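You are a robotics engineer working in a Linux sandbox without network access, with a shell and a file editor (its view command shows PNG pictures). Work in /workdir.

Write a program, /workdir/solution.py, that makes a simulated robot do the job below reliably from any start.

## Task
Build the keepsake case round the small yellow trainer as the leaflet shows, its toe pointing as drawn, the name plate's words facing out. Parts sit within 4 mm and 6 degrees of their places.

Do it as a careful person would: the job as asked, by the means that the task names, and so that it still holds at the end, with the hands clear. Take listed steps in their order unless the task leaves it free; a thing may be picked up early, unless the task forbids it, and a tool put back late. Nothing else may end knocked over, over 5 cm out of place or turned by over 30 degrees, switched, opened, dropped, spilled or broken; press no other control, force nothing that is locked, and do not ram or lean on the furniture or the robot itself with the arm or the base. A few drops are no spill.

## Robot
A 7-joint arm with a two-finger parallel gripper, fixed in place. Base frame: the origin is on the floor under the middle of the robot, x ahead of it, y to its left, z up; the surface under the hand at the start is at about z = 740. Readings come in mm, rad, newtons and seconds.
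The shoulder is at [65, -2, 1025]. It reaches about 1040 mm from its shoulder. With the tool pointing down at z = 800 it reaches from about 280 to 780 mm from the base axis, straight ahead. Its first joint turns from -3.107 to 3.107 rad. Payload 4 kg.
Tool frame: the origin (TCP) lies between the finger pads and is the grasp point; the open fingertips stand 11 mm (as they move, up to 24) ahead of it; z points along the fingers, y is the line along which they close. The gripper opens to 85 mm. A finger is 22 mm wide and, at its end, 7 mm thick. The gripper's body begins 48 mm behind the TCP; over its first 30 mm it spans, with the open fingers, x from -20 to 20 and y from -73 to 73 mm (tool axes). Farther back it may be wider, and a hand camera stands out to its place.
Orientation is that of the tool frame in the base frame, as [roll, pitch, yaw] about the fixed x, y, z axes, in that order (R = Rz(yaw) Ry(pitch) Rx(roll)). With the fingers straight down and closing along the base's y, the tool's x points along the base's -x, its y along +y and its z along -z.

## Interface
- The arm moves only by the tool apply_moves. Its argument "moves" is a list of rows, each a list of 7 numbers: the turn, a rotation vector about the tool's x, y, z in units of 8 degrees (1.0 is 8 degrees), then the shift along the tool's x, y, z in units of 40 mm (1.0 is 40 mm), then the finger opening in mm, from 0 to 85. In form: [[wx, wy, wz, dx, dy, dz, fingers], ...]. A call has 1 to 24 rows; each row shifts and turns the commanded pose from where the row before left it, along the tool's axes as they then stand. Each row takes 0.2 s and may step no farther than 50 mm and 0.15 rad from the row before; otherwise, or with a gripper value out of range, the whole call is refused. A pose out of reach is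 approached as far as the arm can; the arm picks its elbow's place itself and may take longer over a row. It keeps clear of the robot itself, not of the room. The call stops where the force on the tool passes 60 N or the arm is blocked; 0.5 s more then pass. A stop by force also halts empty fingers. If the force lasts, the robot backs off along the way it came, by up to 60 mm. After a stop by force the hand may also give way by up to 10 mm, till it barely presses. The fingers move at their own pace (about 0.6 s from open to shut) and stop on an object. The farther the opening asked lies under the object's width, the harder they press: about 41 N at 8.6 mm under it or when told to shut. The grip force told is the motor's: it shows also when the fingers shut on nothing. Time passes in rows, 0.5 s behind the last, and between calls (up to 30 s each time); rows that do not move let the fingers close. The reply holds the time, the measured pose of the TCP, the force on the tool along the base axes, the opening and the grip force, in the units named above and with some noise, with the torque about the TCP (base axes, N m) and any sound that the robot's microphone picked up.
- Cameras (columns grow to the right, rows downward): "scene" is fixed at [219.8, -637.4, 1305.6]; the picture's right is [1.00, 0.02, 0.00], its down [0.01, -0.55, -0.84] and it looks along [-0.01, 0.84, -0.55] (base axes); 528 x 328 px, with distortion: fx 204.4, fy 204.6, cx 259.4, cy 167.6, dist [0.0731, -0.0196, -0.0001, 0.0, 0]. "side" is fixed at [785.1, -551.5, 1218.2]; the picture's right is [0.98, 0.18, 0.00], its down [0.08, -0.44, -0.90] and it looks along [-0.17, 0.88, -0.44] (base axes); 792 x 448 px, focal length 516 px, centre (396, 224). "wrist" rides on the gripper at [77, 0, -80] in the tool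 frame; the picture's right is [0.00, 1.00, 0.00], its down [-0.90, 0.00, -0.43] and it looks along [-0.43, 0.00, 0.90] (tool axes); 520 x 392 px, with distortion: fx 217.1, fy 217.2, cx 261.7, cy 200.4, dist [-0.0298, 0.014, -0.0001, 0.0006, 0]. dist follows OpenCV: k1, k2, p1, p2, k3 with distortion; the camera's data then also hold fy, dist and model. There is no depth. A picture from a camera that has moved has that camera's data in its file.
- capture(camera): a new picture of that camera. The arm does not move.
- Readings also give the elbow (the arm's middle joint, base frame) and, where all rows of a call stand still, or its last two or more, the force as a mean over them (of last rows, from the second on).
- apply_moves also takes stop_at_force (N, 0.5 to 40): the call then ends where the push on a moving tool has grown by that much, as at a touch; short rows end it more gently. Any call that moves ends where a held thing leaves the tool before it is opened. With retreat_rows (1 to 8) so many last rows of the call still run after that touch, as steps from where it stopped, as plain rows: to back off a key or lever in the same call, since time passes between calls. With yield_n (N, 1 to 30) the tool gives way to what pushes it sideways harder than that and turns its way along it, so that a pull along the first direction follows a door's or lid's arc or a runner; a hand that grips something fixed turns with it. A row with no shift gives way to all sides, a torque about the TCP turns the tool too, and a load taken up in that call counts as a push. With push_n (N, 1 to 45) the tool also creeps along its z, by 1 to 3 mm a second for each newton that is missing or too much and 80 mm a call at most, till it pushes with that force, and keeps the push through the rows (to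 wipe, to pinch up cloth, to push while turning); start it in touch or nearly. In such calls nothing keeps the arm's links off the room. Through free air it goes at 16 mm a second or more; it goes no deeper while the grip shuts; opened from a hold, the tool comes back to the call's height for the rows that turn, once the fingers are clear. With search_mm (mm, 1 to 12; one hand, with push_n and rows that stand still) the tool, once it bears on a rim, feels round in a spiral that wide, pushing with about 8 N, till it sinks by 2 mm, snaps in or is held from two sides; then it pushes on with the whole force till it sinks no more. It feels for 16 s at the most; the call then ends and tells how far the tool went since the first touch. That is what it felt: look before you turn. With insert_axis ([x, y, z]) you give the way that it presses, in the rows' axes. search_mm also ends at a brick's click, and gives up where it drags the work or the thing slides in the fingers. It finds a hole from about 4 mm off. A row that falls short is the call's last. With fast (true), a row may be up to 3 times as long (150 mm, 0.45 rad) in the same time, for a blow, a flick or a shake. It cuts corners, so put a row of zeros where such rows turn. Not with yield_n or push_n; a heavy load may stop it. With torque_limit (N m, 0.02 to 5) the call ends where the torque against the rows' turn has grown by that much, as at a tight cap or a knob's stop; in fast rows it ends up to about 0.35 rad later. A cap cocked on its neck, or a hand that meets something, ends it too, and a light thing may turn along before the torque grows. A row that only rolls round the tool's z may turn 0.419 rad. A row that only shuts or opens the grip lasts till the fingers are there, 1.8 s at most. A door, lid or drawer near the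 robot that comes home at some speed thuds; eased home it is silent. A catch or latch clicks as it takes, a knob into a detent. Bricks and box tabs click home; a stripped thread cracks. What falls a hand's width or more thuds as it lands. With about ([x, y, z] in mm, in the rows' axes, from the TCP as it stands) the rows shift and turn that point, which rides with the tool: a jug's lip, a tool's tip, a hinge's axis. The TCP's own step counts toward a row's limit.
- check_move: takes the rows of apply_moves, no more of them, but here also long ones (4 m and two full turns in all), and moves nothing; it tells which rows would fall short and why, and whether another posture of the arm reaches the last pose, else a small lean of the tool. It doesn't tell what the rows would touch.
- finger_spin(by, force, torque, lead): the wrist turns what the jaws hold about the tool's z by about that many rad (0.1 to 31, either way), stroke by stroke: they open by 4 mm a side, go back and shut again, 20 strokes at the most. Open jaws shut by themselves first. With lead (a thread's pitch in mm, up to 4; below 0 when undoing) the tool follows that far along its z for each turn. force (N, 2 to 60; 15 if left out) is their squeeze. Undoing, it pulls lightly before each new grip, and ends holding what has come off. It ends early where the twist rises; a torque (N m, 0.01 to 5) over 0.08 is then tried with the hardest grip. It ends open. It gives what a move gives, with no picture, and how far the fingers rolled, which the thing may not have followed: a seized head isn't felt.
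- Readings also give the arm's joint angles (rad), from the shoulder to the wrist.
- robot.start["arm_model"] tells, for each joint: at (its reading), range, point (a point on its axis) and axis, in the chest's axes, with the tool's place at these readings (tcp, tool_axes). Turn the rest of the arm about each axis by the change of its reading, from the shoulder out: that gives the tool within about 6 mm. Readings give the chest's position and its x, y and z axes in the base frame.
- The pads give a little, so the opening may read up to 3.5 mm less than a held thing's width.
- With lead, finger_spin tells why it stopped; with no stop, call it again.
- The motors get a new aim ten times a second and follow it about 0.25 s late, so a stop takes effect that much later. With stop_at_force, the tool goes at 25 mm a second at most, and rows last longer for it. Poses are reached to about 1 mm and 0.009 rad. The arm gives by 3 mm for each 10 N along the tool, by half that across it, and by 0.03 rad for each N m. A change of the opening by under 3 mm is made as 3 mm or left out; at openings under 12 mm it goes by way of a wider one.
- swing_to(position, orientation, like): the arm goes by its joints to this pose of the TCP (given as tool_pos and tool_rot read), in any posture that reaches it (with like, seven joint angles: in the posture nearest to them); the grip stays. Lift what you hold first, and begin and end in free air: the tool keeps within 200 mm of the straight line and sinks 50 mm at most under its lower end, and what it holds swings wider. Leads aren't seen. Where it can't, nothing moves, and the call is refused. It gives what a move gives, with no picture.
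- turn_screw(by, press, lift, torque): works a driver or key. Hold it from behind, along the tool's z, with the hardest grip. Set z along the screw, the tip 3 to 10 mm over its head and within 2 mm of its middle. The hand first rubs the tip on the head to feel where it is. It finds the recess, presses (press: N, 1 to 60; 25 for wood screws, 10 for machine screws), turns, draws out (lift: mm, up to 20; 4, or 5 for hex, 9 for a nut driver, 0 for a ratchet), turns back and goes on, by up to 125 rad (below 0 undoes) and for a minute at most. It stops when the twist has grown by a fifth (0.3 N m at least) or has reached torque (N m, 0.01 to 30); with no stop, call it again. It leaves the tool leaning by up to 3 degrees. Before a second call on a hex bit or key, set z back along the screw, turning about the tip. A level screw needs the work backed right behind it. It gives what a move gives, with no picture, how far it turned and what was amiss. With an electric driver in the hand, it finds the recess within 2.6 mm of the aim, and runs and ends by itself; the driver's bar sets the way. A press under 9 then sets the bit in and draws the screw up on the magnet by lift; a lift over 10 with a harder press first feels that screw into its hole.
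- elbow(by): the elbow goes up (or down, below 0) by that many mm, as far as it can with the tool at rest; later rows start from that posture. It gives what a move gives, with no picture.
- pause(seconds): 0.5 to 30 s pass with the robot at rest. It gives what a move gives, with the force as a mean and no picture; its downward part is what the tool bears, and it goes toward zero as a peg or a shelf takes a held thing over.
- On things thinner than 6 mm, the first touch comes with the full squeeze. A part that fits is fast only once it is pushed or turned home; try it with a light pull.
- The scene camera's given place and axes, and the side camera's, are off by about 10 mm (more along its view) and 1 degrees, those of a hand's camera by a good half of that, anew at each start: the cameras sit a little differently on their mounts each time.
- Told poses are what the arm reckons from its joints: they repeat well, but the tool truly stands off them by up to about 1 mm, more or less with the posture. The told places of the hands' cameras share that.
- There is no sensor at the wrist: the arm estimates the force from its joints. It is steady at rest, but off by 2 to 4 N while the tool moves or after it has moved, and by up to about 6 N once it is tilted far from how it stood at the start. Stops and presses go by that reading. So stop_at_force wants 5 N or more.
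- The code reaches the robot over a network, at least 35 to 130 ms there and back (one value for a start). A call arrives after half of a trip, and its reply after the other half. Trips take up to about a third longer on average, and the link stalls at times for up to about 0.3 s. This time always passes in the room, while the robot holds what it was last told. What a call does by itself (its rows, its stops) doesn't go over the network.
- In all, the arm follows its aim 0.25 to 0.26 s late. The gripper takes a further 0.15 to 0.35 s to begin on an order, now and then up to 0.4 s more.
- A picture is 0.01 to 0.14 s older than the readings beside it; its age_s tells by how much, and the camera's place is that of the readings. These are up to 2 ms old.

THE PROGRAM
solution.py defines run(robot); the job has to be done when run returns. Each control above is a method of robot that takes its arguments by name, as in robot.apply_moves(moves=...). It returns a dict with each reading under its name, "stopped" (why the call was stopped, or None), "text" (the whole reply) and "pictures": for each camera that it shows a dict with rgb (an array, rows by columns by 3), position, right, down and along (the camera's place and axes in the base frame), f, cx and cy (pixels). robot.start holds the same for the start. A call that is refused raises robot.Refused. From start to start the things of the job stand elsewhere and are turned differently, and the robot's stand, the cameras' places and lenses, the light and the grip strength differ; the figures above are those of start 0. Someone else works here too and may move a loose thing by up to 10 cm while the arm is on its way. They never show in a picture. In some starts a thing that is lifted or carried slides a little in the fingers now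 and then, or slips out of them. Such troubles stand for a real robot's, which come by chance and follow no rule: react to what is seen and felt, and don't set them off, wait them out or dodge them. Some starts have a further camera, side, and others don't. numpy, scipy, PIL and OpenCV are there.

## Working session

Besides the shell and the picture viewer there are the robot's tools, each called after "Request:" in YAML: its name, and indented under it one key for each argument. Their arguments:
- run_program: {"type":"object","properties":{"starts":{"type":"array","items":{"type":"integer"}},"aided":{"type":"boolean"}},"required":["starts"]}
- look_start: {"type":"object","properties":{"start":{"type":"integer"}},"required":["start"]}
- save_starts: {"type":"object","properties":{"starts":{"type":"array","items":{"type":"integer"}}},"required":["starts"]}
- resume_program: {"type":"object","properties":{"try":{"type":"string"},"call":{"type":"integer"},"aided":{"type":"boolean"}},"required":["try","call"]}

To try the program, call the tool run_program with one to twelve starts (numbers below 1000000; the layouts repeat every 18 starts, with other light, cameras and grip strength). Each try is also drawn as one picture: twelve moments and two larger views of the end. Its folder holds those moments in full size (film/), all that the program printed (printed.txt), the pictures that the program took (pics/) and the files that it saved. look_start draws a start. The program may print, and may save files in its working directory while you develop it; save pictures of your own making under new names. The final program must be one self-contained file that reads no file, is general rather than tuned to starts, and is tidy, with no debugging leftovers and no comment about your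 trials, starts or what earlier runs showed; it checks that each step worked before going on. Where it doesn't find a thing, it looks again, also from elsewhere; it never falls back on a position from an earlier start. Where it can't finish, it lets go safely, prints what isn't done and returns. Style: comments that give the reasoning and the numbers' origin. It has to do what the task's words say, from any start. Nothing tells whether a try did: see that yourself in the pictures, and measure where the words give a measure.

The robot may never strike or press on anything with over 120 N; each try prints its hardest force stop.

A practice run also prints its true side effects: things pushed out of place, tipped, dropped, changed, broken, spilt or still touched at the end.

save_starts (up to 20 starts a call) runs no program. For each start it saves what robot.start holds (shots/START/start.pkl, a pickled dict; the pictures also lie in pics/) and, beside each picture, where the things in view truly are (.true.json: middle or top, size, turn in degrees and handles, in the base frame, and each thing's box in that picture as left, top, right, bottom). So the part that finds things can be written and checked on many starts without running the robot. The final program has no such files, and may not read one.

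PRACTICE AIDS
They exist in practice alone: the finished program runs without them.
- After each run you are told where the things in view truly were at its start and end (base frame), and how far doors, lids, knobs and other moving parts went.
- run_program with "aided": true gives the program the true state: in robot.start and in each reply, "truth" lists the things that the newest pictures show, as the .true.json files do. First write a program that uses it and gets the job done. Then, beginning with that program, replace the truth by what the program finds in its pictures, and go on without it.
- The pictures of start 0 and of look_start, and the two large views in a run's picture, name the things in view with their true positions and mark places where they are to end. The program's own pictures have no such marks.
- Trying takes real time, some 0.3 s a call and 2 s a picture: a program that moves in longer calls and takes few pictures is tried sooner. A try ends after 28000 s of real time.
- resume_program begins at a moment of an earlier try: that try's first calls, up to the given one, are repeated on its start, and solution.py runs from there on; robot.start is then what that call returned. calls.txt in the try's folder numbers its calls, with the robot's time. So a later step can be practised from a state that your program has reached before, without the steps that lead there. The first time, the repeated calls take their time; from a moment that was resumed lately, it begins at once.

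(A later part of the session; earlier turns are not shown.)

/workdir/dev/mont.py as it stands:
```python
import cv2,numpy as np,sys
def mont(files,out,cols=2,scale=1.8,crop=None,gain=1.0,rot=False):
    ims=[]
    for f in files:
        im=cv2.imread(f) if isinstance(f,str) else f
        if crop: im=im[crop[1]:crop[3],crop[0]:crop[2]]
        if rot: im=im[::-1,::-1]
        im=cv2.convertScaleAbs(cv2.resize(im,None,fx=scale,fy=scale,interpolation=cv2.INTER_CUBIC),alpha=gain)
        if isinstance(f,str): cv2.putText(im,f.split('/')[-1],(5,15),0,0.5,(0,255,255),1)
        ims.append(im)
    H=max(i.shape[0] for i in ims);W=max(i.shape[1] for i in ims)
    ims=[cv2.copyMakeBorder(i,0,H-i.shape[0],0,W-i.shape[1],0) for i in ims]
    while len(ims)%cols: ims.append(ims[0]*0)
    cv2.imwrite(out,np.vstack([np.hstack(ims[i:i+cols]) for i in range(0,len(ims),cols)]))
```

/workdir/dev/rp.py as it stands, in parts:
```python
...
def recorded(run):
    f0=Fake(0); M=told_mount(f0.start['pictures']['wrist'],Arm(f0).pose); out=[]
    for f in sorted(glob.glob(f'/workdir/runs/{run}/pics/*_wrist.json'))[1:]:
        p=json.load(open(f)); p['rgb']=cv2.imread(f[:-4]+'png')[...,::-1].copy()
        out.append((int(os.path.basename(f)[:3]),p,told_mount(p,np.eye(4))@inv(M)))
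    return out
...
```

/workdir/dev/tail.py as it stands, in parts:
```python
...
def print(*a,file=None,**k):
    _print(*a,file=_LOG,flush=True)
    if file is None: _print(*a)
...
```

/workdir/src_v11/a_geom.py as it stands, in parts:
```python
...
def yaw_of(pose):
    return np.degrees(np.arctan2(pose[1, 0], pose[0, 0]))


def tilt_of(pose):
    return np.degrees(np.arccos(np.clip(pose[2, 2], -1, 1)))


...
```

View /tmp/m.png

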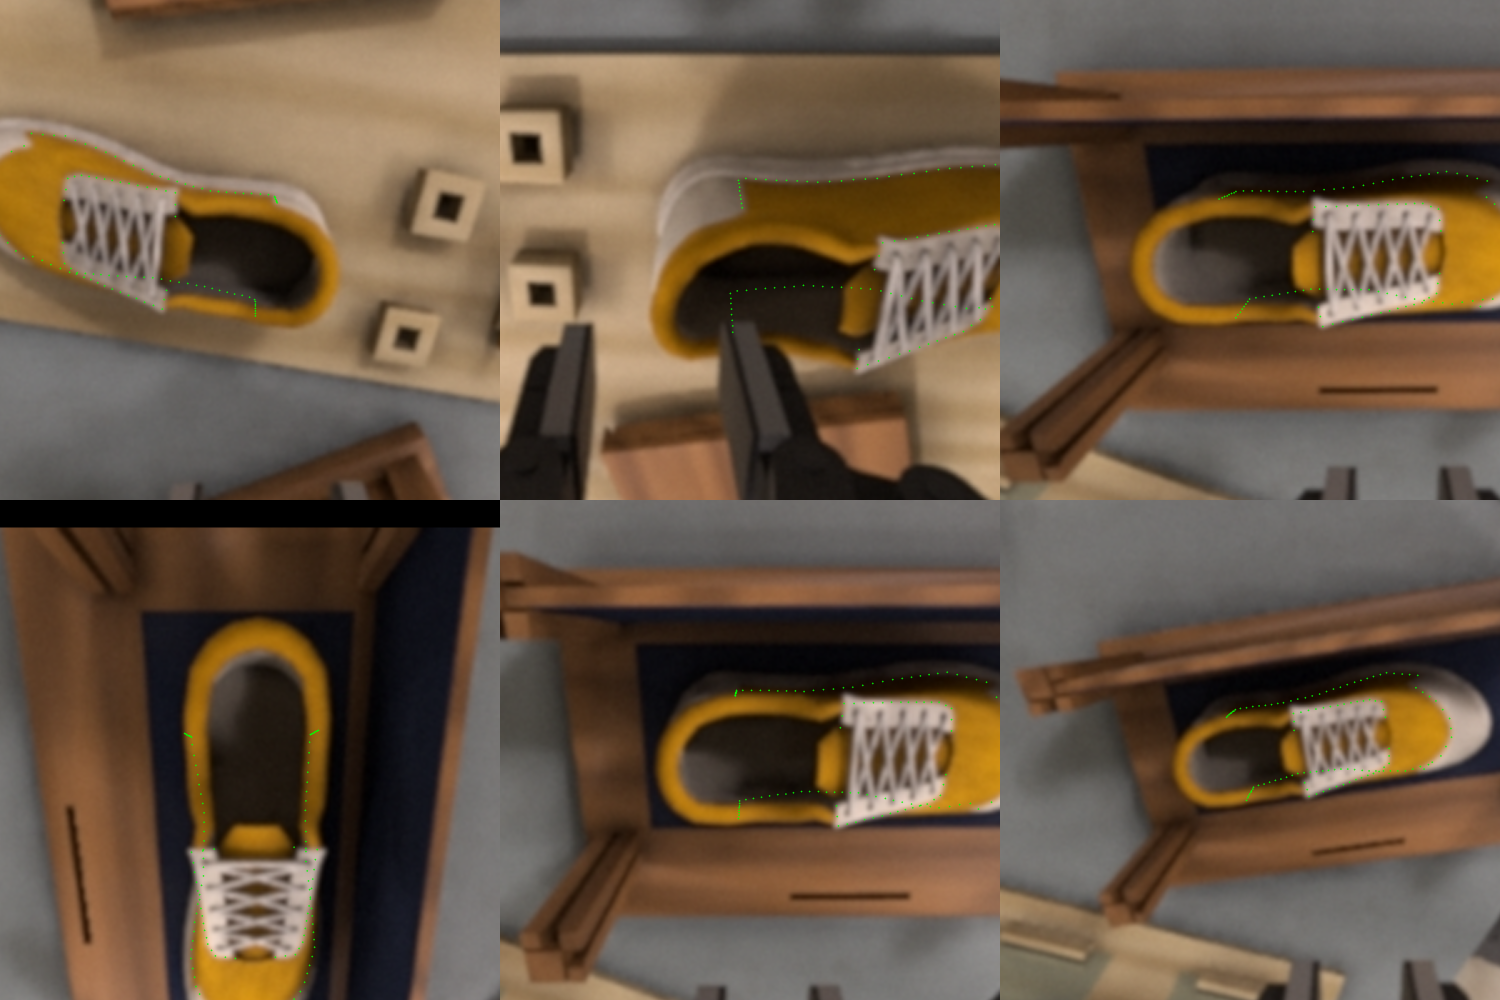

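View /tmp/m2.png

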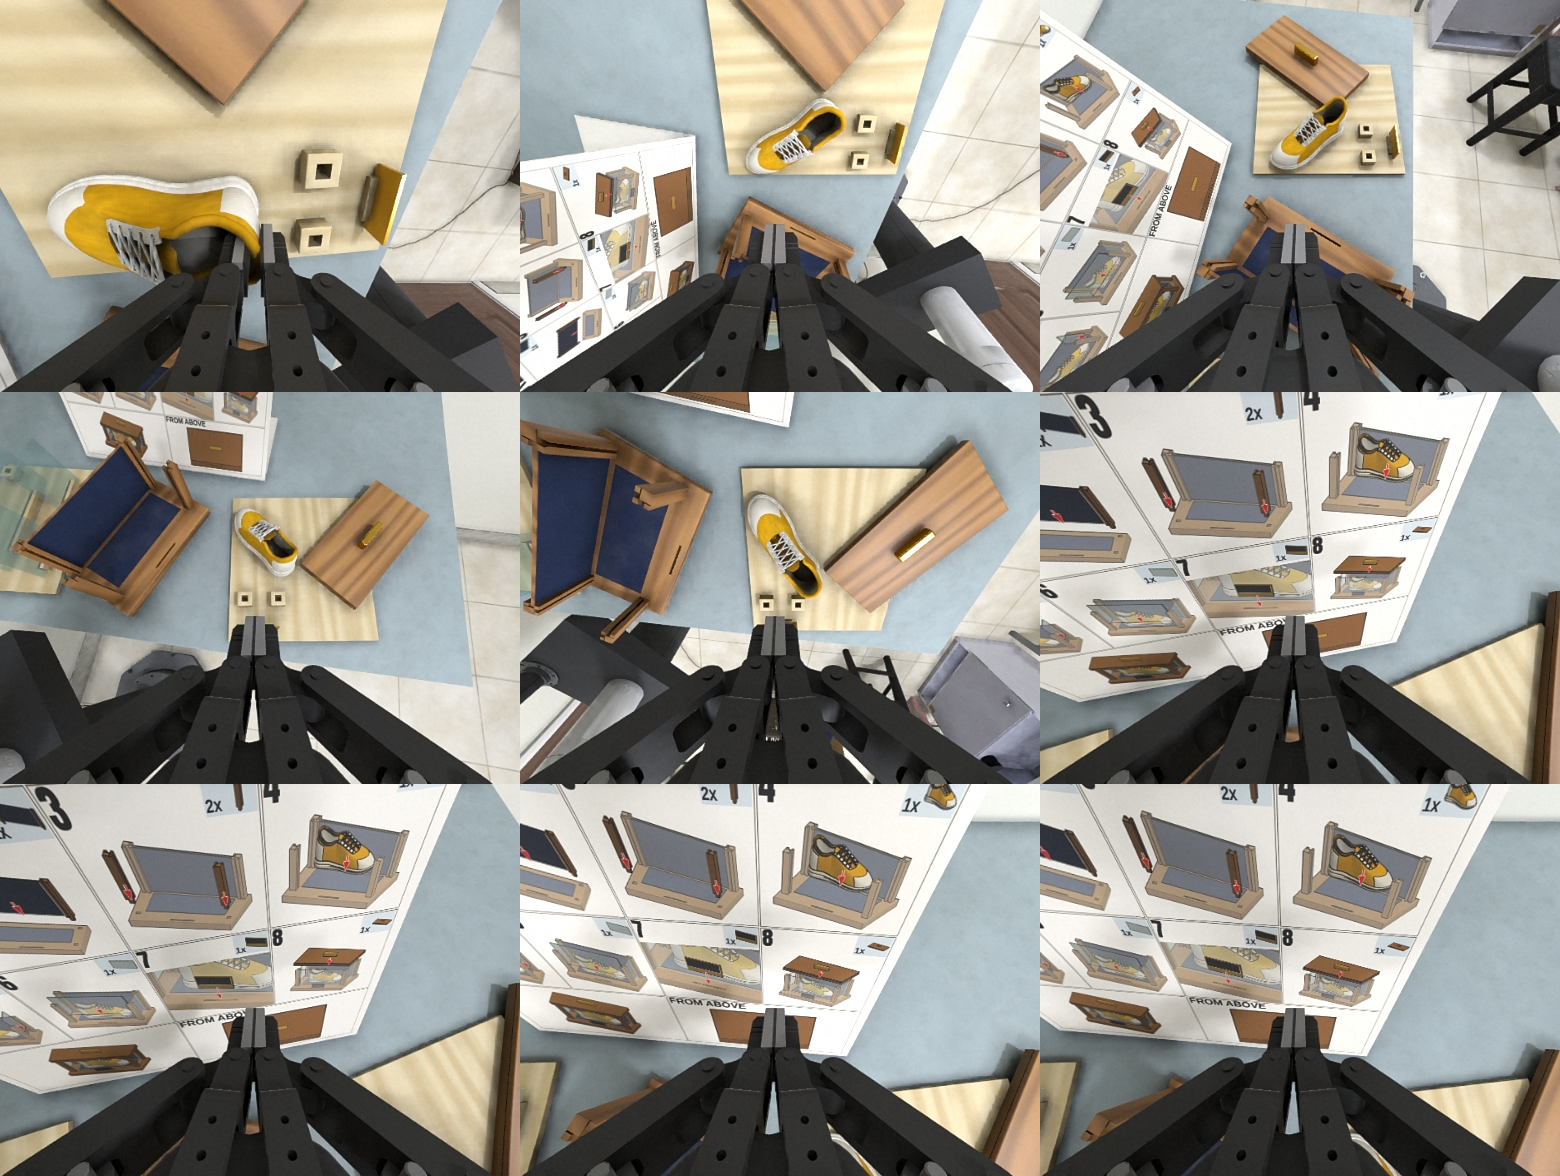

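```bash
cd /workdir && (timeout 500 python3 dev/rp.py 038_start125 > /tmp/125.txt 2>&1 &  timeout 500 python3 dev/rp.py 038_start129 > /tmp/129.txt 2>&1; wait); cut -c1-190 /tmp/125.txt | sed -n '/long pane/,$p' | grep -v -E 'review|twins'| head -70; echo;  cut -c1-190 /tmp/129.txt | sed -n '/right pane/,$p' | grep -v -E 'review|twins' | head -70
```

```text
  v40 located: long pane {sup 0.76/0.76 n108 d [ 0.  -0.1 -0.1 -0.   0.  -0. ]}
  v40 plan: long pane 1.1 39 2 [  0.     0.   -12.02 180.     0.     0.  ]
  v41 before the grip: long pane {sup 0.73/0.73 n233 d [-0.5 -0.4  0.2 -0.3  0.   0.1]} {sup 0.76/0.76 n125 d [-0.1 -0.2 -0.1 -0.2  0.  -0. ]}
  v42 gripped: long pane 3 {sup 0.89/0.84 n63 d [ 0.2 -0.6 -5.1  0.   1.5 -0.4]}
  v42 plan: long pane 1.0 1 2 [  0.     0.   -12.02 180.     0.     0.  ]
  v43 call 262: pose differs by 178
  v42 slipped: long pane [397.68 260.88 980.     0.    -0.    41.44] [269.67 416.93 849.08   0.     0.    39.41]
Trouble with the long pane: the long pane slipped out of the fingers.
  v43 confirm: rack {sup 1.00/1.00 n96 d [ 0.1  0.3 -0.1  0.   0.  -0. ]}
  v43 located: long pane {sup 0.88/0.88 n109 d [-0.4  0.  -0.2 -0.   0.   0. ]}
  v43 plan: long pane 1.1 39 2 [  0.     0.   -12.02 180.     0.     0.  ]
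  v44 before the grip: long pane {sup 0.85/0.85 n226 d [ 0.  -0.4 -0.5  0.   0.   0. ]} {sup 0.83/0.83 n100 d [ 0.   0.  -0.1  0.1  0.   0. ]}
  v45 gripped: long pane 3 {sup 0.86/0.80 n67 d [ 0.7 -0.8 -4.4 -0.  -0.  -0.2]}
  v45 plan: long pane 1.0 1 2 [  0.     0.   -12.02 180.     0.     0.  ]
  v46 hover: long pane
  v46 confirm: base {sup 0.93/0.88 n194 d [ 0.1  0.4 -0.5  0.   0.   0.1]}
Trouble with the long pane: does not go in (replay).
  v46 plan: long pane 1.8 1 1 [  0.     0.   -12.02 180.     0.     0.  ]
  v46 rest: long pane [271.83 419.37 848.27   0.     0.    39.36] [0. 0. 1.] 4 tilt 0.2 0.0
  v47 confirm: rack {sup 0.99/0.98 n96 d [-0.4 -0.2 -0.1  0.   0.  -0. ]}
  v48 call 340: pose differs by 98
  v48 confirm: rack {sup 1.00/1.00 n96 d [ 0.1  0.2 -0.   0.   0.   0. ]}
  v48 located: long pane {sup 0.36/0.36 n109 d [ 0.3 -0.2  0.  -0.1  0.  -0. ]}
  v49 call 343: pose differs by 102
  v50 call 346: pose differs by 207
  v50 found again: rack {sup 0.94/0.94 n192 d [ 0.1  0.  -0.1  0.   0.   0. ]}
  v51 call 350: pose differs by 101
  v51 confirm: rack {sup 0.99/0.98 n96 d [ 0.7  0.5 -0.1  0.   0.   0. ]}
  v51 located: long pane {sup 0.41/0.41 n134 d [-0.5 -0.1 -0.1  0.1  0.   0. ]}
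  v52 call 353: pose differs by 98
  v53 call 356: pose differs by 79
  v53 found again: rack {sup 0.97/0.95 n147 d [-0.   0.  -0.1  0.   0.  -0. ]}
  v54 call 359: pose differs by 92
  v54 confirm: rack {sup 0.96/0.91 n81 d [-1.1  0.5 -0.   0.   0.  -0.1]}
  v54 located: long pane {sup 0.40/0.40 n109 d [ 0.3  0.1 -0.   0.   0.   0.1]}
  v55 call 362: pose differs by 94
  v56 call 371: pose differs by 166
  v56 found again: rack {sup 0.98/0.96 n134 d [ 0.1  0.  -0.1  0.   0.  -0. ]}
  v57 call 378: pose differs by 123
  v58 call 381: pose differs by 69
  v59 call 385: pose differs by 114
  v62 sought: long pane {sup 0.67/0.67 n839 d [-0.   0.  -0.   0.3  0.   0. ]} 1.44 [-0.01  0.99 -0.13]
  v62 plan: long pane inf 3 22 [  0.     0.   -12.02 180.     0.     0.  ]
end Stuck('no grip on the long pane is both within reach and clear')

  v38 located: right pane {sup 0.67/0.59 n108 d [0.  0.  0.1 0.  0.  0. ]}
  v38 plan: right pane 1.0 15 2 [  0.     0.   -12.02 180.     0.     0.  ]
  v39 before the grip: right pane {sup 0.72/0.60 n261 d [ 0.  -0.3  0.3 -0.   0.  -0.1]} {sup 0.82/0.82 n153 d [ 1.8 -0.4 -0.  -0.1  0.  -0.1]}
  v40 gripped: right pane 3 {sup 0.72/0.66 n97 d [-1.3 -0.9 -1.3 -0.   2.4  0.2]}
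  v40 plan: right pane 1.0 1 2 [  0.     0.   -12.02 180.     0.     0.  ]
  v41 hover: right pane
  v41 confirm: base {sup 0.93/0.91 n174 d [-0.4 -0.1  0.   0.   0.   0.2]}
Trouble with the right pane: does not go in (replay).
  v41 plan: right pane 2.6 1 1 [  0.     0.   -12.02 180.     0.     0.  ]
  v41 rest: right pane [509.24 496.48 849.51   0.     0.    58.34] [0. 0. 1.] 4 tilt 0.1 0.0
  v42 confirm: rack {sup 1.00/1.00 n96 d [-0.1 -0.2 -0.2  0.   0.   0. ]}
  v43 confirm: rack {sup 1.00/1.00 n80 d [ 0.3  0.2 -0.   0.   0.  -0.1]}
  v43 located: right pane {sup 0.63/0.63 n111 d [ 0.1 -0.2  0.  -0.1  0.   0. ]}
  v43 plan: right pane 1.0 19 2 [  0.     0.   -12.02 180.     0.     0.  ]
  v44 before the grip: right pane {sup 0.64/0.64 n266 d [-1.  -0.2  0.1 -1.1  0.   0.6]} {sup 0.86/0.86 n156 d [ 0.  -0.1 -0.   0.   0.   0.2]}
  v45 gripped: right pane 3 {sup 0.73/0.73 n94 d [-2.3 -0.2 -1.  -0.3  1.4 -0.1]}
  v45 plan: right pane 1.0 1 2 [  0.     0.   -12.02 180.     0.     0.  ]
  v46 hover: right pane
  v46 confirm: base {sup 0.44/0.38 n173 d [ 4.3 -5.2  0.4  0.   0.  -1.3]}
  v48 found again: base {sup 0.88/0.76 n438 d [ 0.  -0.  -0.1  0.   0.   0. ]}
  v48 plan: right pane 1.0 1 2 [  0.     0.   -12.02 180.     0.     0.  ]
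  v49 hover: right pane
  v49 confirm: base {sup 0.91/0.90 n173 d [-0.1  0.4  0.5  0.   0.  -0.1]}
Trouble with the right pane: does not go in (replay).
  v49 plan: right pane 2.6 1 1 [  0.     0.   -12.02 180.     0.     0.  ]
  v49 rest: right pane [510.09 496.24 849.12   0.     0.    58.95] [0. 0. 1.] 4 tilt 0.3 0.0
  v50 confirm: rack {sup 1.00/1.00 n96 d [-0.3 -0.5 -0.   0.   0.  -0. ]}
  v51 confirm: rack {sup 1.00/1.00 n81 d [ 0.   0.4  0.1  0.   0.  -0.1]}
  v51 located: right pane {sup 0.72/0.72 n109 d [0.  0.1 0.  0.  0.  0. ]}
  v51 plan: right pane 1.0 20 2 [  0.     0.   -12.02 180.     0.     0.  ]
  v52 before the grip: right pane {sup 0.75/0.75 n262 d [ 0.2 -0.3  0.2 -0.1  0.  -0.1]} {sup 0.80/0.70 n153 d [ 0.4  0.   0.1  0.   0.  -0. ]}
  v53 gripped: right pane 3 {sup 0.57/0.37 n97 d [ 4.8 -1.1  2.2 -0.1 -3.4  0.3]}
  v53 plan: right pane 1.0 1 2 [  0.     0.   -12.02 180.     0.     0.  ]
  v54 call 431: pose differs by 209
  v53 slipped: right pane [528.7  219.47 980.    -0.    -0.   -29.45] [514.47 504.41 849.24   0.     0.    58.28]
Trouble with the right pane: the right pane slipped out of the fingers.
  v54 confirm: rack {sup 1.00/1.00 n79 d [ 0.4 -0.1 -0.   0.   0.   0.1]}
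  v54 located: right pane {sup 0.59/0.59 n94 d [ 0.2  0.8 -0.   0.5  0.  -0.3]}
  v54 plan: right pane 2.0 21 2 [ -2.25   0.   -12.21 179.32   0.    15.69]
  v55 before the grip: right pane {sup 0.47/0.47 n208 d [-0.1  0.1  0.1 -2.7  0.  -0.1]} {sup 0.38/0.38 n119 d [-1.3 -0.4  0.  -0.3  0.  -0.2]}
  v56 call 441: pose differs by 188
  v55 slipped: right pane [519.71 514.77 849.19  -0.     0.    57.83] [519.71 514.77 849.19   0.     0.    57.83]
Trouble with the right pane: the right pane slipped out of the fingers.
  v56 call 441: pose differs by 25
  v56 confirm: rack {sup 0.99/0.97 n71 d [-0.3 -0.2 -0.1  0.   0.   0. ]}
  v56 located: right pane {sup 0.69/0.69 n100 d [0.  0.1 0.  0.1 0.  0. ]}
  v56 plan: right pane 1.0 20 2 [  0.     0.   -12.02 180.     0.     0.  ]
  v57 call 445: pose differs by 183
  v57 before the grip: right pane {sup 0.38/0.38 n213 d [ 0.2 -0.2 -0.2 -2.4  0.  -0. ]} {sup 0.40/0.40 n133 d [-0.5  0.1 -0.  -0.1  0.  -0.1]}
Trouble with the right pane: the right pane is no longer where it was seen.
  v58 call 451: pose differs by 219
  v59 call 455: pose differs by 165
  v60 call 458: pose differs by 294
  v61 call 461: pose differs by 154
  v62 call 466: pose differs by 153
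  v63 call 469: pose differs by 153
  v64 call 474: pose differs by 256
  v65 call 477: pose differs by 365
  v65 sought: right pane {sup 0.01/0.01 n721 d [-0.  -0.1 -0.1  0.1 -0.2  0.1]} 0.04 [ 0.06  1.   -0.02]
  v66 call 480: pose differs by 256
  v67 call 483: pose differs by 190
  v68 call 487: pose differs by 411
  v69 call 490: pose differs by 234
  v70 call 493: pose differs by 138
  v71 call 496: pose differs by 138
end Done()
```

```bash
cd /workdir && cat > /tmp/t3.py <<'EOF'
exec(open('/workdir/dev/rp.py').read())
def sheet(run,ks,out,cols=3,scale=1):
    R=recorded(run); ims=[]
    for k in ks:
        im=R[k][1]['rgb'][...,::-1].copy(); cv2.putText(im,'v%d c%d'%(k,R[k][0]),(5,385),0,0.6,(0,255,255),2); ims.append(im); print(k,R[k][0],R[k][2][:3,3].round(),round(180-tilt_of(R[k][2])),round(yaw_of(R[k][2])))
    mont(ims,out,cols=cols,scale=scale)
if sys.argv[1:]: sheet(sys.argv[1],[int(k) for k in sys.argv[2:]],'/tmp/m.png')
EOF
cp /tmp/t3.py dev/sheet.py; python3 dev/sheet.py 038_start125 45 46 47 48 49 50 51 52 53 54 55 60; python3 - <<'EOF'
L=[l.split() for l in open('/workdir/runs/038_start125/calls.txt')]
print(len(L)); print('; '.join('%s %s %s'%(l[0],l[1],l[3][:5]) for l in L[215:330]))
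EOF
```

```text
45 272 [272. 417. 836.] 0 39
46 279 [398. 259. 968.] 0 41
47 332 [280. 398. 990.] 0 129
48 340 [ 282.  396. 1024.] 0 129
49 343 [ 348.  447. 1027.] 20 18
50 346 [ 337.  202. 1025.] 40 108
51 350 [ 277.  500. 1026.] 20 83
52 353 [335. 472. 929.] 20 14
53 356 [221. 379. 927.] 40 39
54 359 [368. 325. 926.] 40 104
55 362 [331. 467. 928.] 20 104
60 388 [434. 363. 928.] 20 1
350
216 473.6 apply; 217 474.8 apply; 218 476.0 pause; 219 477.1 pause; 220 477.3 captu; 221 479.3 apply; 222 481.9 apply; 223 483.2 apply; 224 488.6 swing; 225 489.8 pause; 226 489.9 captu; 227 491.9 apply; 228 497.3 swing; 229 499.5 apply; 230 500.6 pause; 231 500.8 captu; 232 503.7 apply; 233 505.1 apply; 234 506.3 pause; 235 507.4 pause; 236 507.6 captu; 237 509.6 apply; 238 512.7 apply; 239 515.0 swing; 240 516.5 apply; 241 517.7 pause; 242 517.9 captu; 243 518.9 apply; 244 520.1 pause; 245 523.3 apply; 246 527.8 apply; 247 533.3 apply; 248 534.6 apply; 249 535.6 apply; 250 536.7 pause; 251 542.2 apply; 252 543.0 apply; 253 545.6 apply; 254 548.4 apply; 255 549.6 apply; 256 550.7 pause; 257 552.8 apply; 258 555.4 apply; 259 558.1 apply; 260 558.9 apply; 261 560.0 pause; 262 562.1 apply; 263 564.8 apply; 264 567.6 apply; 265 568.5 apply; 266 569.7 pause; 267 571.7 apply; 268 574.3 apply; 269 577.2 apply; 270 578.3 apply; 271 579.4 pause; 272 581.5 apply; 273 584.1 apply; 274 586.9 apply; 275 587.9 apply; 276 589.0 pause; 277 591.0 apply; 278 593.6 apply; 279 596.3 apply; 280 597.1 apply; 281 598.3 pause; 282 600.4 apply; 283 603.0 apply; 284 605.7 apply; 285 606.6 apply; 286 607.7 pause; 287 609.7 apply; 288 612.3 apply; 289 615.0 apply; 290 619.2 swing; 291 620.3 pause; 292 620.5 captu; 293 626.0 swing; 294 630.6 apply; 295 632.6 apply; 296 634.1 apply; 297 639.5 swing; 298 640.7 pause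; 299 640.8 captu; 300 647.1 swing; 301 648.3 pause; 302 648.4 captu; 303 657.2 swing; 304 658.4 pause; 305 658.5 captu; 306 665.0 swing; 307 666.1 pause; 308 666.2 captu; 309 675.7 swing; 310 676.9 pause; 311 677.0 captu; 312 684.1 swing; 313 685.2 pause; 314 685.4 captu; 315 690.3 swing; 316 691.5 pause; 317 691.6 captu; 318 696.9 swing; 319 698.1 pause; 320 698.2 captu; 321 714.0 apply; 322 717.5 swing; 323 719.5 apply; 324 722.5 apply; 325 723.7 apply; 326 724.8 pause; 327 726.0 pause; 328 726.1 captu; 329 728.2 apply; 330 730.9 apply
```

View /tmp/m.png

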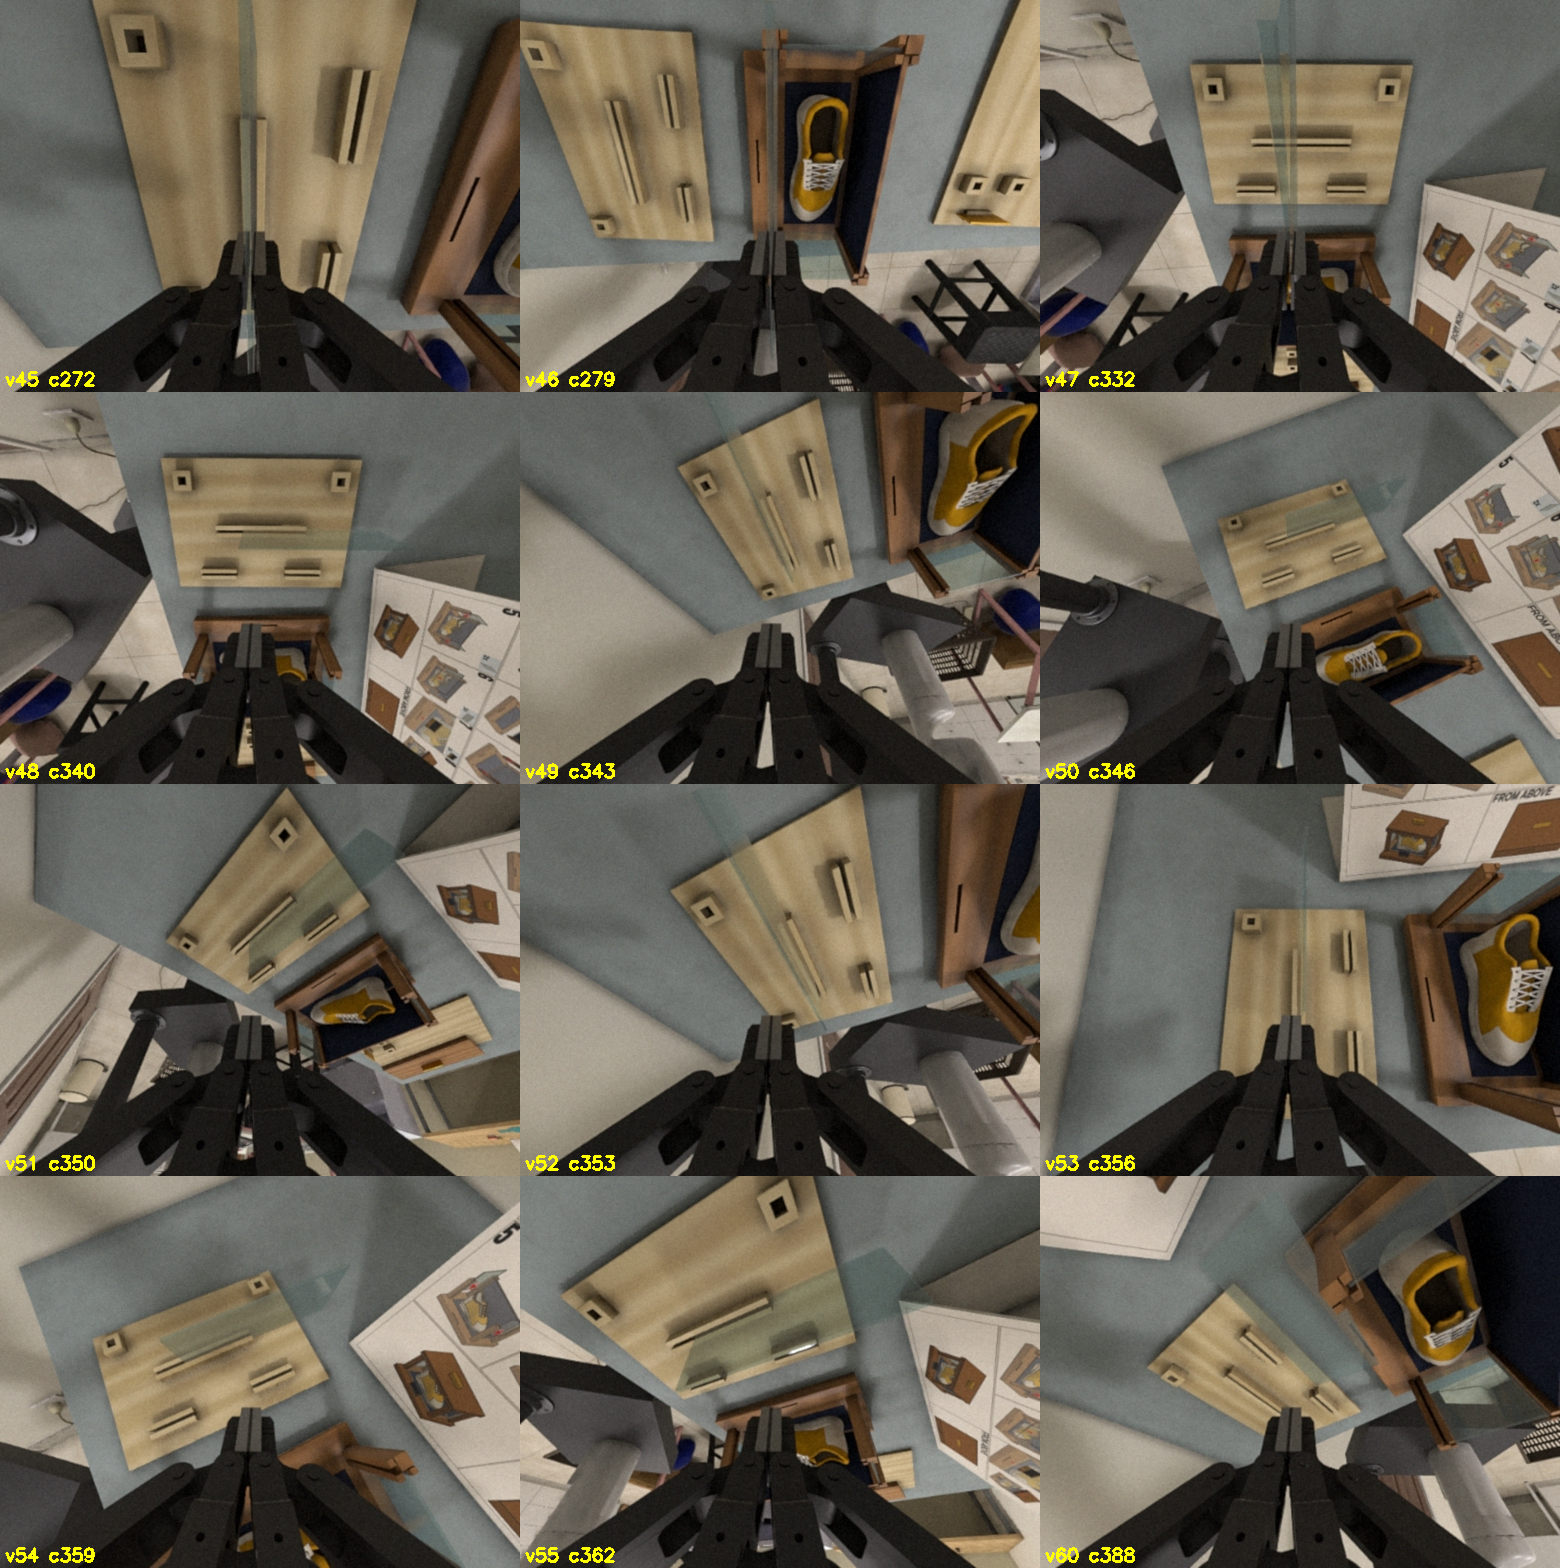

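```bash
cd /workdir && python3 - <<'EOF'
import glob,re,os,numpy as np
rows=[]
for f in sorted(glob.glob('runs/0*/log.txt')):
    run=f.split('/')[1]
    if int(run[:3])<12: continue
    g={}
    for l in open(f):
        m=re.match(r'\s*([\d.]+) v(\d+) (gripped|hover): ([a-z ]+?) .*believed TRUE-EST\[(\S+) (\S+) (\S+) yaw (\S+) tilt (\d+)\]',l.replace('hover: ','hover: ').replace(' believed',' x believed'))
        m=re.match(r'\s*([\d.]+) v(\d+) (gripped|hover): (back wall|\w+ post|\w+ pane|trainer|name plate|lid).*believed TRUE-EST\[(\S+) (\S+) (\S+) yaw (\S+) tilt (\d+)\]',l)
        if not m: continue
        e=np.array([float(x) for x in m.groups()[4:]])
        if m[3]=='gripped': g[m[4]]=e
        elif m[4] in g:
            d=e-g[m[4]]; rows.append((run,m[4],d)); 
print(len(rows))
for run,n,d in rows:
    if n!='trainer' and (np.abs(d[:3]).max()>1.8 or abs(d[4])>2) or n=='trainer' and np.abs(d[:3]).max()>6: print(run,'L%d'%(int(run.split('start')[1])%18),n,d.round(1))
print()
for run,n,d in rows:
    if int(run.split('start')[1])%18==3 and n=='right pane': print(run,d.round(1))
EOF
python3 dev/sheet.py 038_start129 40 41 42 45 46 49 50 53 54 55 56 57
```

```text
548
015_start2 L2 right post [ 0.7 -0.1 -2.8  0.   1. ]
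015_start21 L3 left post [-0.2  2.3 -0.6 -0.6  0. ]
015_start21 L3 right pane [ 1.  -0.3 -3.9 -0.2  0. ]
015_start21 L3 name plate [ 0.3  2.1 -0.3  0.   0. ]
015_start21 L3 lid [-0.2  0.5  1.9  0.3  3. ]
015_start22 L4 right pane [ 0.   0.2 -6.7  0.   1. ]
015_start22 L4 lid [ 0.2  0.6 -0.4  0.4 -4. ]
015_start28 L10 lid [ 0.2 -0.2  0.2  0.  -3. ]
015_start31 L13 back wall [-0.1  1.2 -5.7 -0.1  0. ]
015_start31 L13 right pane [ 0.2 -0.4 -3.9 -0.1  0. ]
015_start31 L13 lid [ 0.3  0.2 -0.2 -0.2 -4. ]
015_start34 L16 back wall [ 0.   0.8 -7.7  0.8  0. ]
015_start34 L16 back wall [-0.4  0.4 -7.1  0.8  0. ]
015_start34 L16 right post [-0.9  0.3 -2.7 -0.2  0. ]
017_start18 L0 back wall [ 1.  -1.9 -0.3  0.4  0. ]
020_start10 L10 back wall [ 0.1 -0.8 -7.   0.2  0. ]
020_start13 L13 back wall [-0.2 -0.1 -7.2 -0.1  0. ]
020_start13 L13 right post [ -0.7   1.3 -14.3   0.5   1. ]
020_start13 L13 right post [-7.5  1.   1.9  0.5 11. ]
021_start10 L10 back wall [ 0.   0.3 -4.7  0.1 -9. ]
022_start48 L12 back wall [ 0.8  0.1 -5.2  0.3  0. ]
022_start48 L12 right post [ 0.3 -0.2 -4.3  0.4  0. ]
022_start48 L12 lid [-0.4  0.4 -0.5  0.2 -4. ]
022_start49 L13 back wall [-0.7  0.2 -4.3 -0.1  0. ]
022_start49 L13 left pane [-0.4  0.1 -7.7 -0.1  0. ]
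022_start49 L13 right pane [ 0.4  0.  -8.3 -0.   0. ]
022_start49 L13 long pane [  0.9  -0.3 -11.9  -0.1   0. ]
022_start49 L13 lid [-0.6  0.3  0.7  0.4 -4. ]
022_start50 L14 back wall [  0.5   0.4 -14.4  -0.2   0. ]
022_start50 L14 right post [ 2.2  0.4 -2.2  0.   0. ]
022_start53 L17 back wall [ 0.1  0.1 -5.6 -0.1  0. ]
022_start53 L17 left post [ 0.1 -1.2 -3.1  0.4  1. ]
022_start53 L17 long pane [-0.5 -0.3 -4.3  0.8  0. ]
022_start53 L17 lid [ 0.6  0.1 -5.5  0.8  0. ]
022_start53 L17 lid [ 0.6  0.1 -4.2 -0.2  0. ]
022_start54 L0 right post [ 0.   0.4 -1.9 -0.7  0. ]
022_start54 L0 left pane [ 1.4  0.2 -3.6 -0.2  4. ]
022_start54 L0 left pane [ 3.   0.  -5.3 -0.4 10. ]
022_start59 L5 left pane [ 0.2 -0.5 -4.1 -0.8  0. ]
022_start59 L5 name plate [ 1.5 -1.5 -3.7 -0.6  0. ]
022_start59 L5 lid [-0.3  0.4 -0.4 -0.7 -4. ]
023_start50 L14 back wall [  0.9   0.  -11.    0.3   0. ]
023_start50 L14 lid [-0.7 -0.5 -4.3 -0.6 -1. ]
023_start54 L0 back wall [ 0.5  0.6 -6.7  0.5  0. ]
023_start54 L0 lid [ 0.   0.   0.3  0.3 -4. ]
023_start55 L1 right post [ 1.2 -1.5 -2.5 -0.8  0. ]
023_start55 L1 lid [ 0.2  0.5 -2.3 -0.4  1. ]
023_start58 L4 back wall [ -0.2   0.4 -19.9   0.5   0. ]
023_start58 L4 right pane [ 1.3 -0.1 -2.4 -0.2  4. ]
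023_start58 L4 long pane [  0.4  -0.5 -21.5   0.6   0. ]
023_start58 L4 name plate [ 0.3  0.8 -4.8  0.5  0. ]
023_start58 L4 lid [-0.1 -0.4  0.   0.2 -7. ]
023_start62 L8 back wall [ 0.3 -0.1 -4.9 -0.2  0. ]
023_start62 L8 left pane [ -0.9   0.1 -19.   -0.2   0. ]
023_start64 L10 name plate [0.5 2.3 0.  0.2 0. ]
023_start65 L11 right post [ 0.  -2.1 -0.6  0.   0. ]
023_start65 L11 lid [-0.4  1.1 -0.8  0.2 -4. ]
023_start66 L12 lid [ 0.4 -0.7 -0.6  0.1 -4. ]
023_start67 L13 lid [ 0.4 -1.   0.1  0.1 -4. ]
025_start10 L10 long pane [-0.6  0.6 -0.2 -0.1 -4. ]
025_start13 L13 back wall [ 0.8 -0.5 -6.4  0.2  0. ]
025_start25 L7 right pane [ 0.9  0.2  0.2  0.6 -3. ]
025_start25 L7 long pane [ -0.2  -0.5   0.5   0.3 -11. ]
025_start5 L5 right pane [-0.2  0.5  0.  -0.5  4. ]
025_start9 L9 long pane [ 0.2 -0.2 -0.7  0.1 -5. ]
027_start3 L3 back wall [ 0.2 -0.5  0.5  0.8 -5. ]
031_start91 L1 back wall [-0.7  0.6 -6.9 -0.5  0. ]
031_start91 L1 right post [ 2.1  0.3 -0.4  0.5  0. ]
031_start91 L1 right pane [ 2.1  0.2  0.  -0.2  0. ]
034_start100 L10 back wall [ -0.4   0.7 -14.2   0.1   0. ]
034_start100 L10 right post [-0.3  0.5 -3.4  0.   0. ]
034_start101 L11 lid [-0.7  0.3 -0.4  0.3 -4. ]
034_start102 L12 right post [-1.9  0.6 -2.8 -1.1  0. ]
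034_start102 L12 lid [ 0.5 -0.4 -4.6  0.  -4. ]
034_start103 L13 lid [-0.1 -0.2  0.4 -0.1 -4. ]
034_start104 L14 right post [ 0.9 -2.5 -0.2 -0.2  0. ]
034_start105 L15 back wall [-0.8 -0.4 -3.   0.1  0. ]
034_start105 L15 right pane [ 0.6  0.2 -7.5 -0.5  0. ]
034_start106 L16 back wall [-0.   1.1 -5.1  0.5  0. ]
034_start106 L16 right post [-0.9  0.3 -2.   0.3  0. ]
034_start106 L16 long pane [ -1.3   0.3 -28.8   0.    0. ]
034_start106 L16 lid [ 0.3 -0.5 -9.8 -0.6 -3. ]
034_start108 L0 lid [ 0.1 -0.2 -0.4  0.4 -3. ]
035_start105 L15 lid [-0.6  1.  -6.7  0.3  0. ]
035_start111 L3 right pane [  6.   -0.4 -11.8  -0.3   0. ]
035_start111 L3 right pane [ 0.5 -0.2 -5.9  0.6  0. ]

015_start21 [ 1.  -0.3 -3.9 -0.2  0. ]
022_start57 [ 0.3  0.1 -0.1  0.8  0. ]
035_start111 [  6.   -0.4 -11.8  -0.3   0. ]
035_start111 [ 0.5 -0.2 -5.9  0.6  0. ]
40 250 [509. 495. 836.] 0 58
41 257 [545. 217. 967.] 0 -25
42 308 [355. 507. 989.] 0 -32
45 332 [510. 494. 835.] 0 59
46 338 [545. 217. 969.] 0 -25
49 350 [527. 220. 968.] 0 -29
50 400 [355. 507. 988.] 0 -32
53 424 [514. 502. 835.] 0 58
54 431 [ 484.  486. 1022.] 0 18
55 436 [519. 511. 886.] 10 58
56 441 [ 462.  505. 1022.] 10 2
57 445 [ 327.  404. 1022.] 40 27
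```

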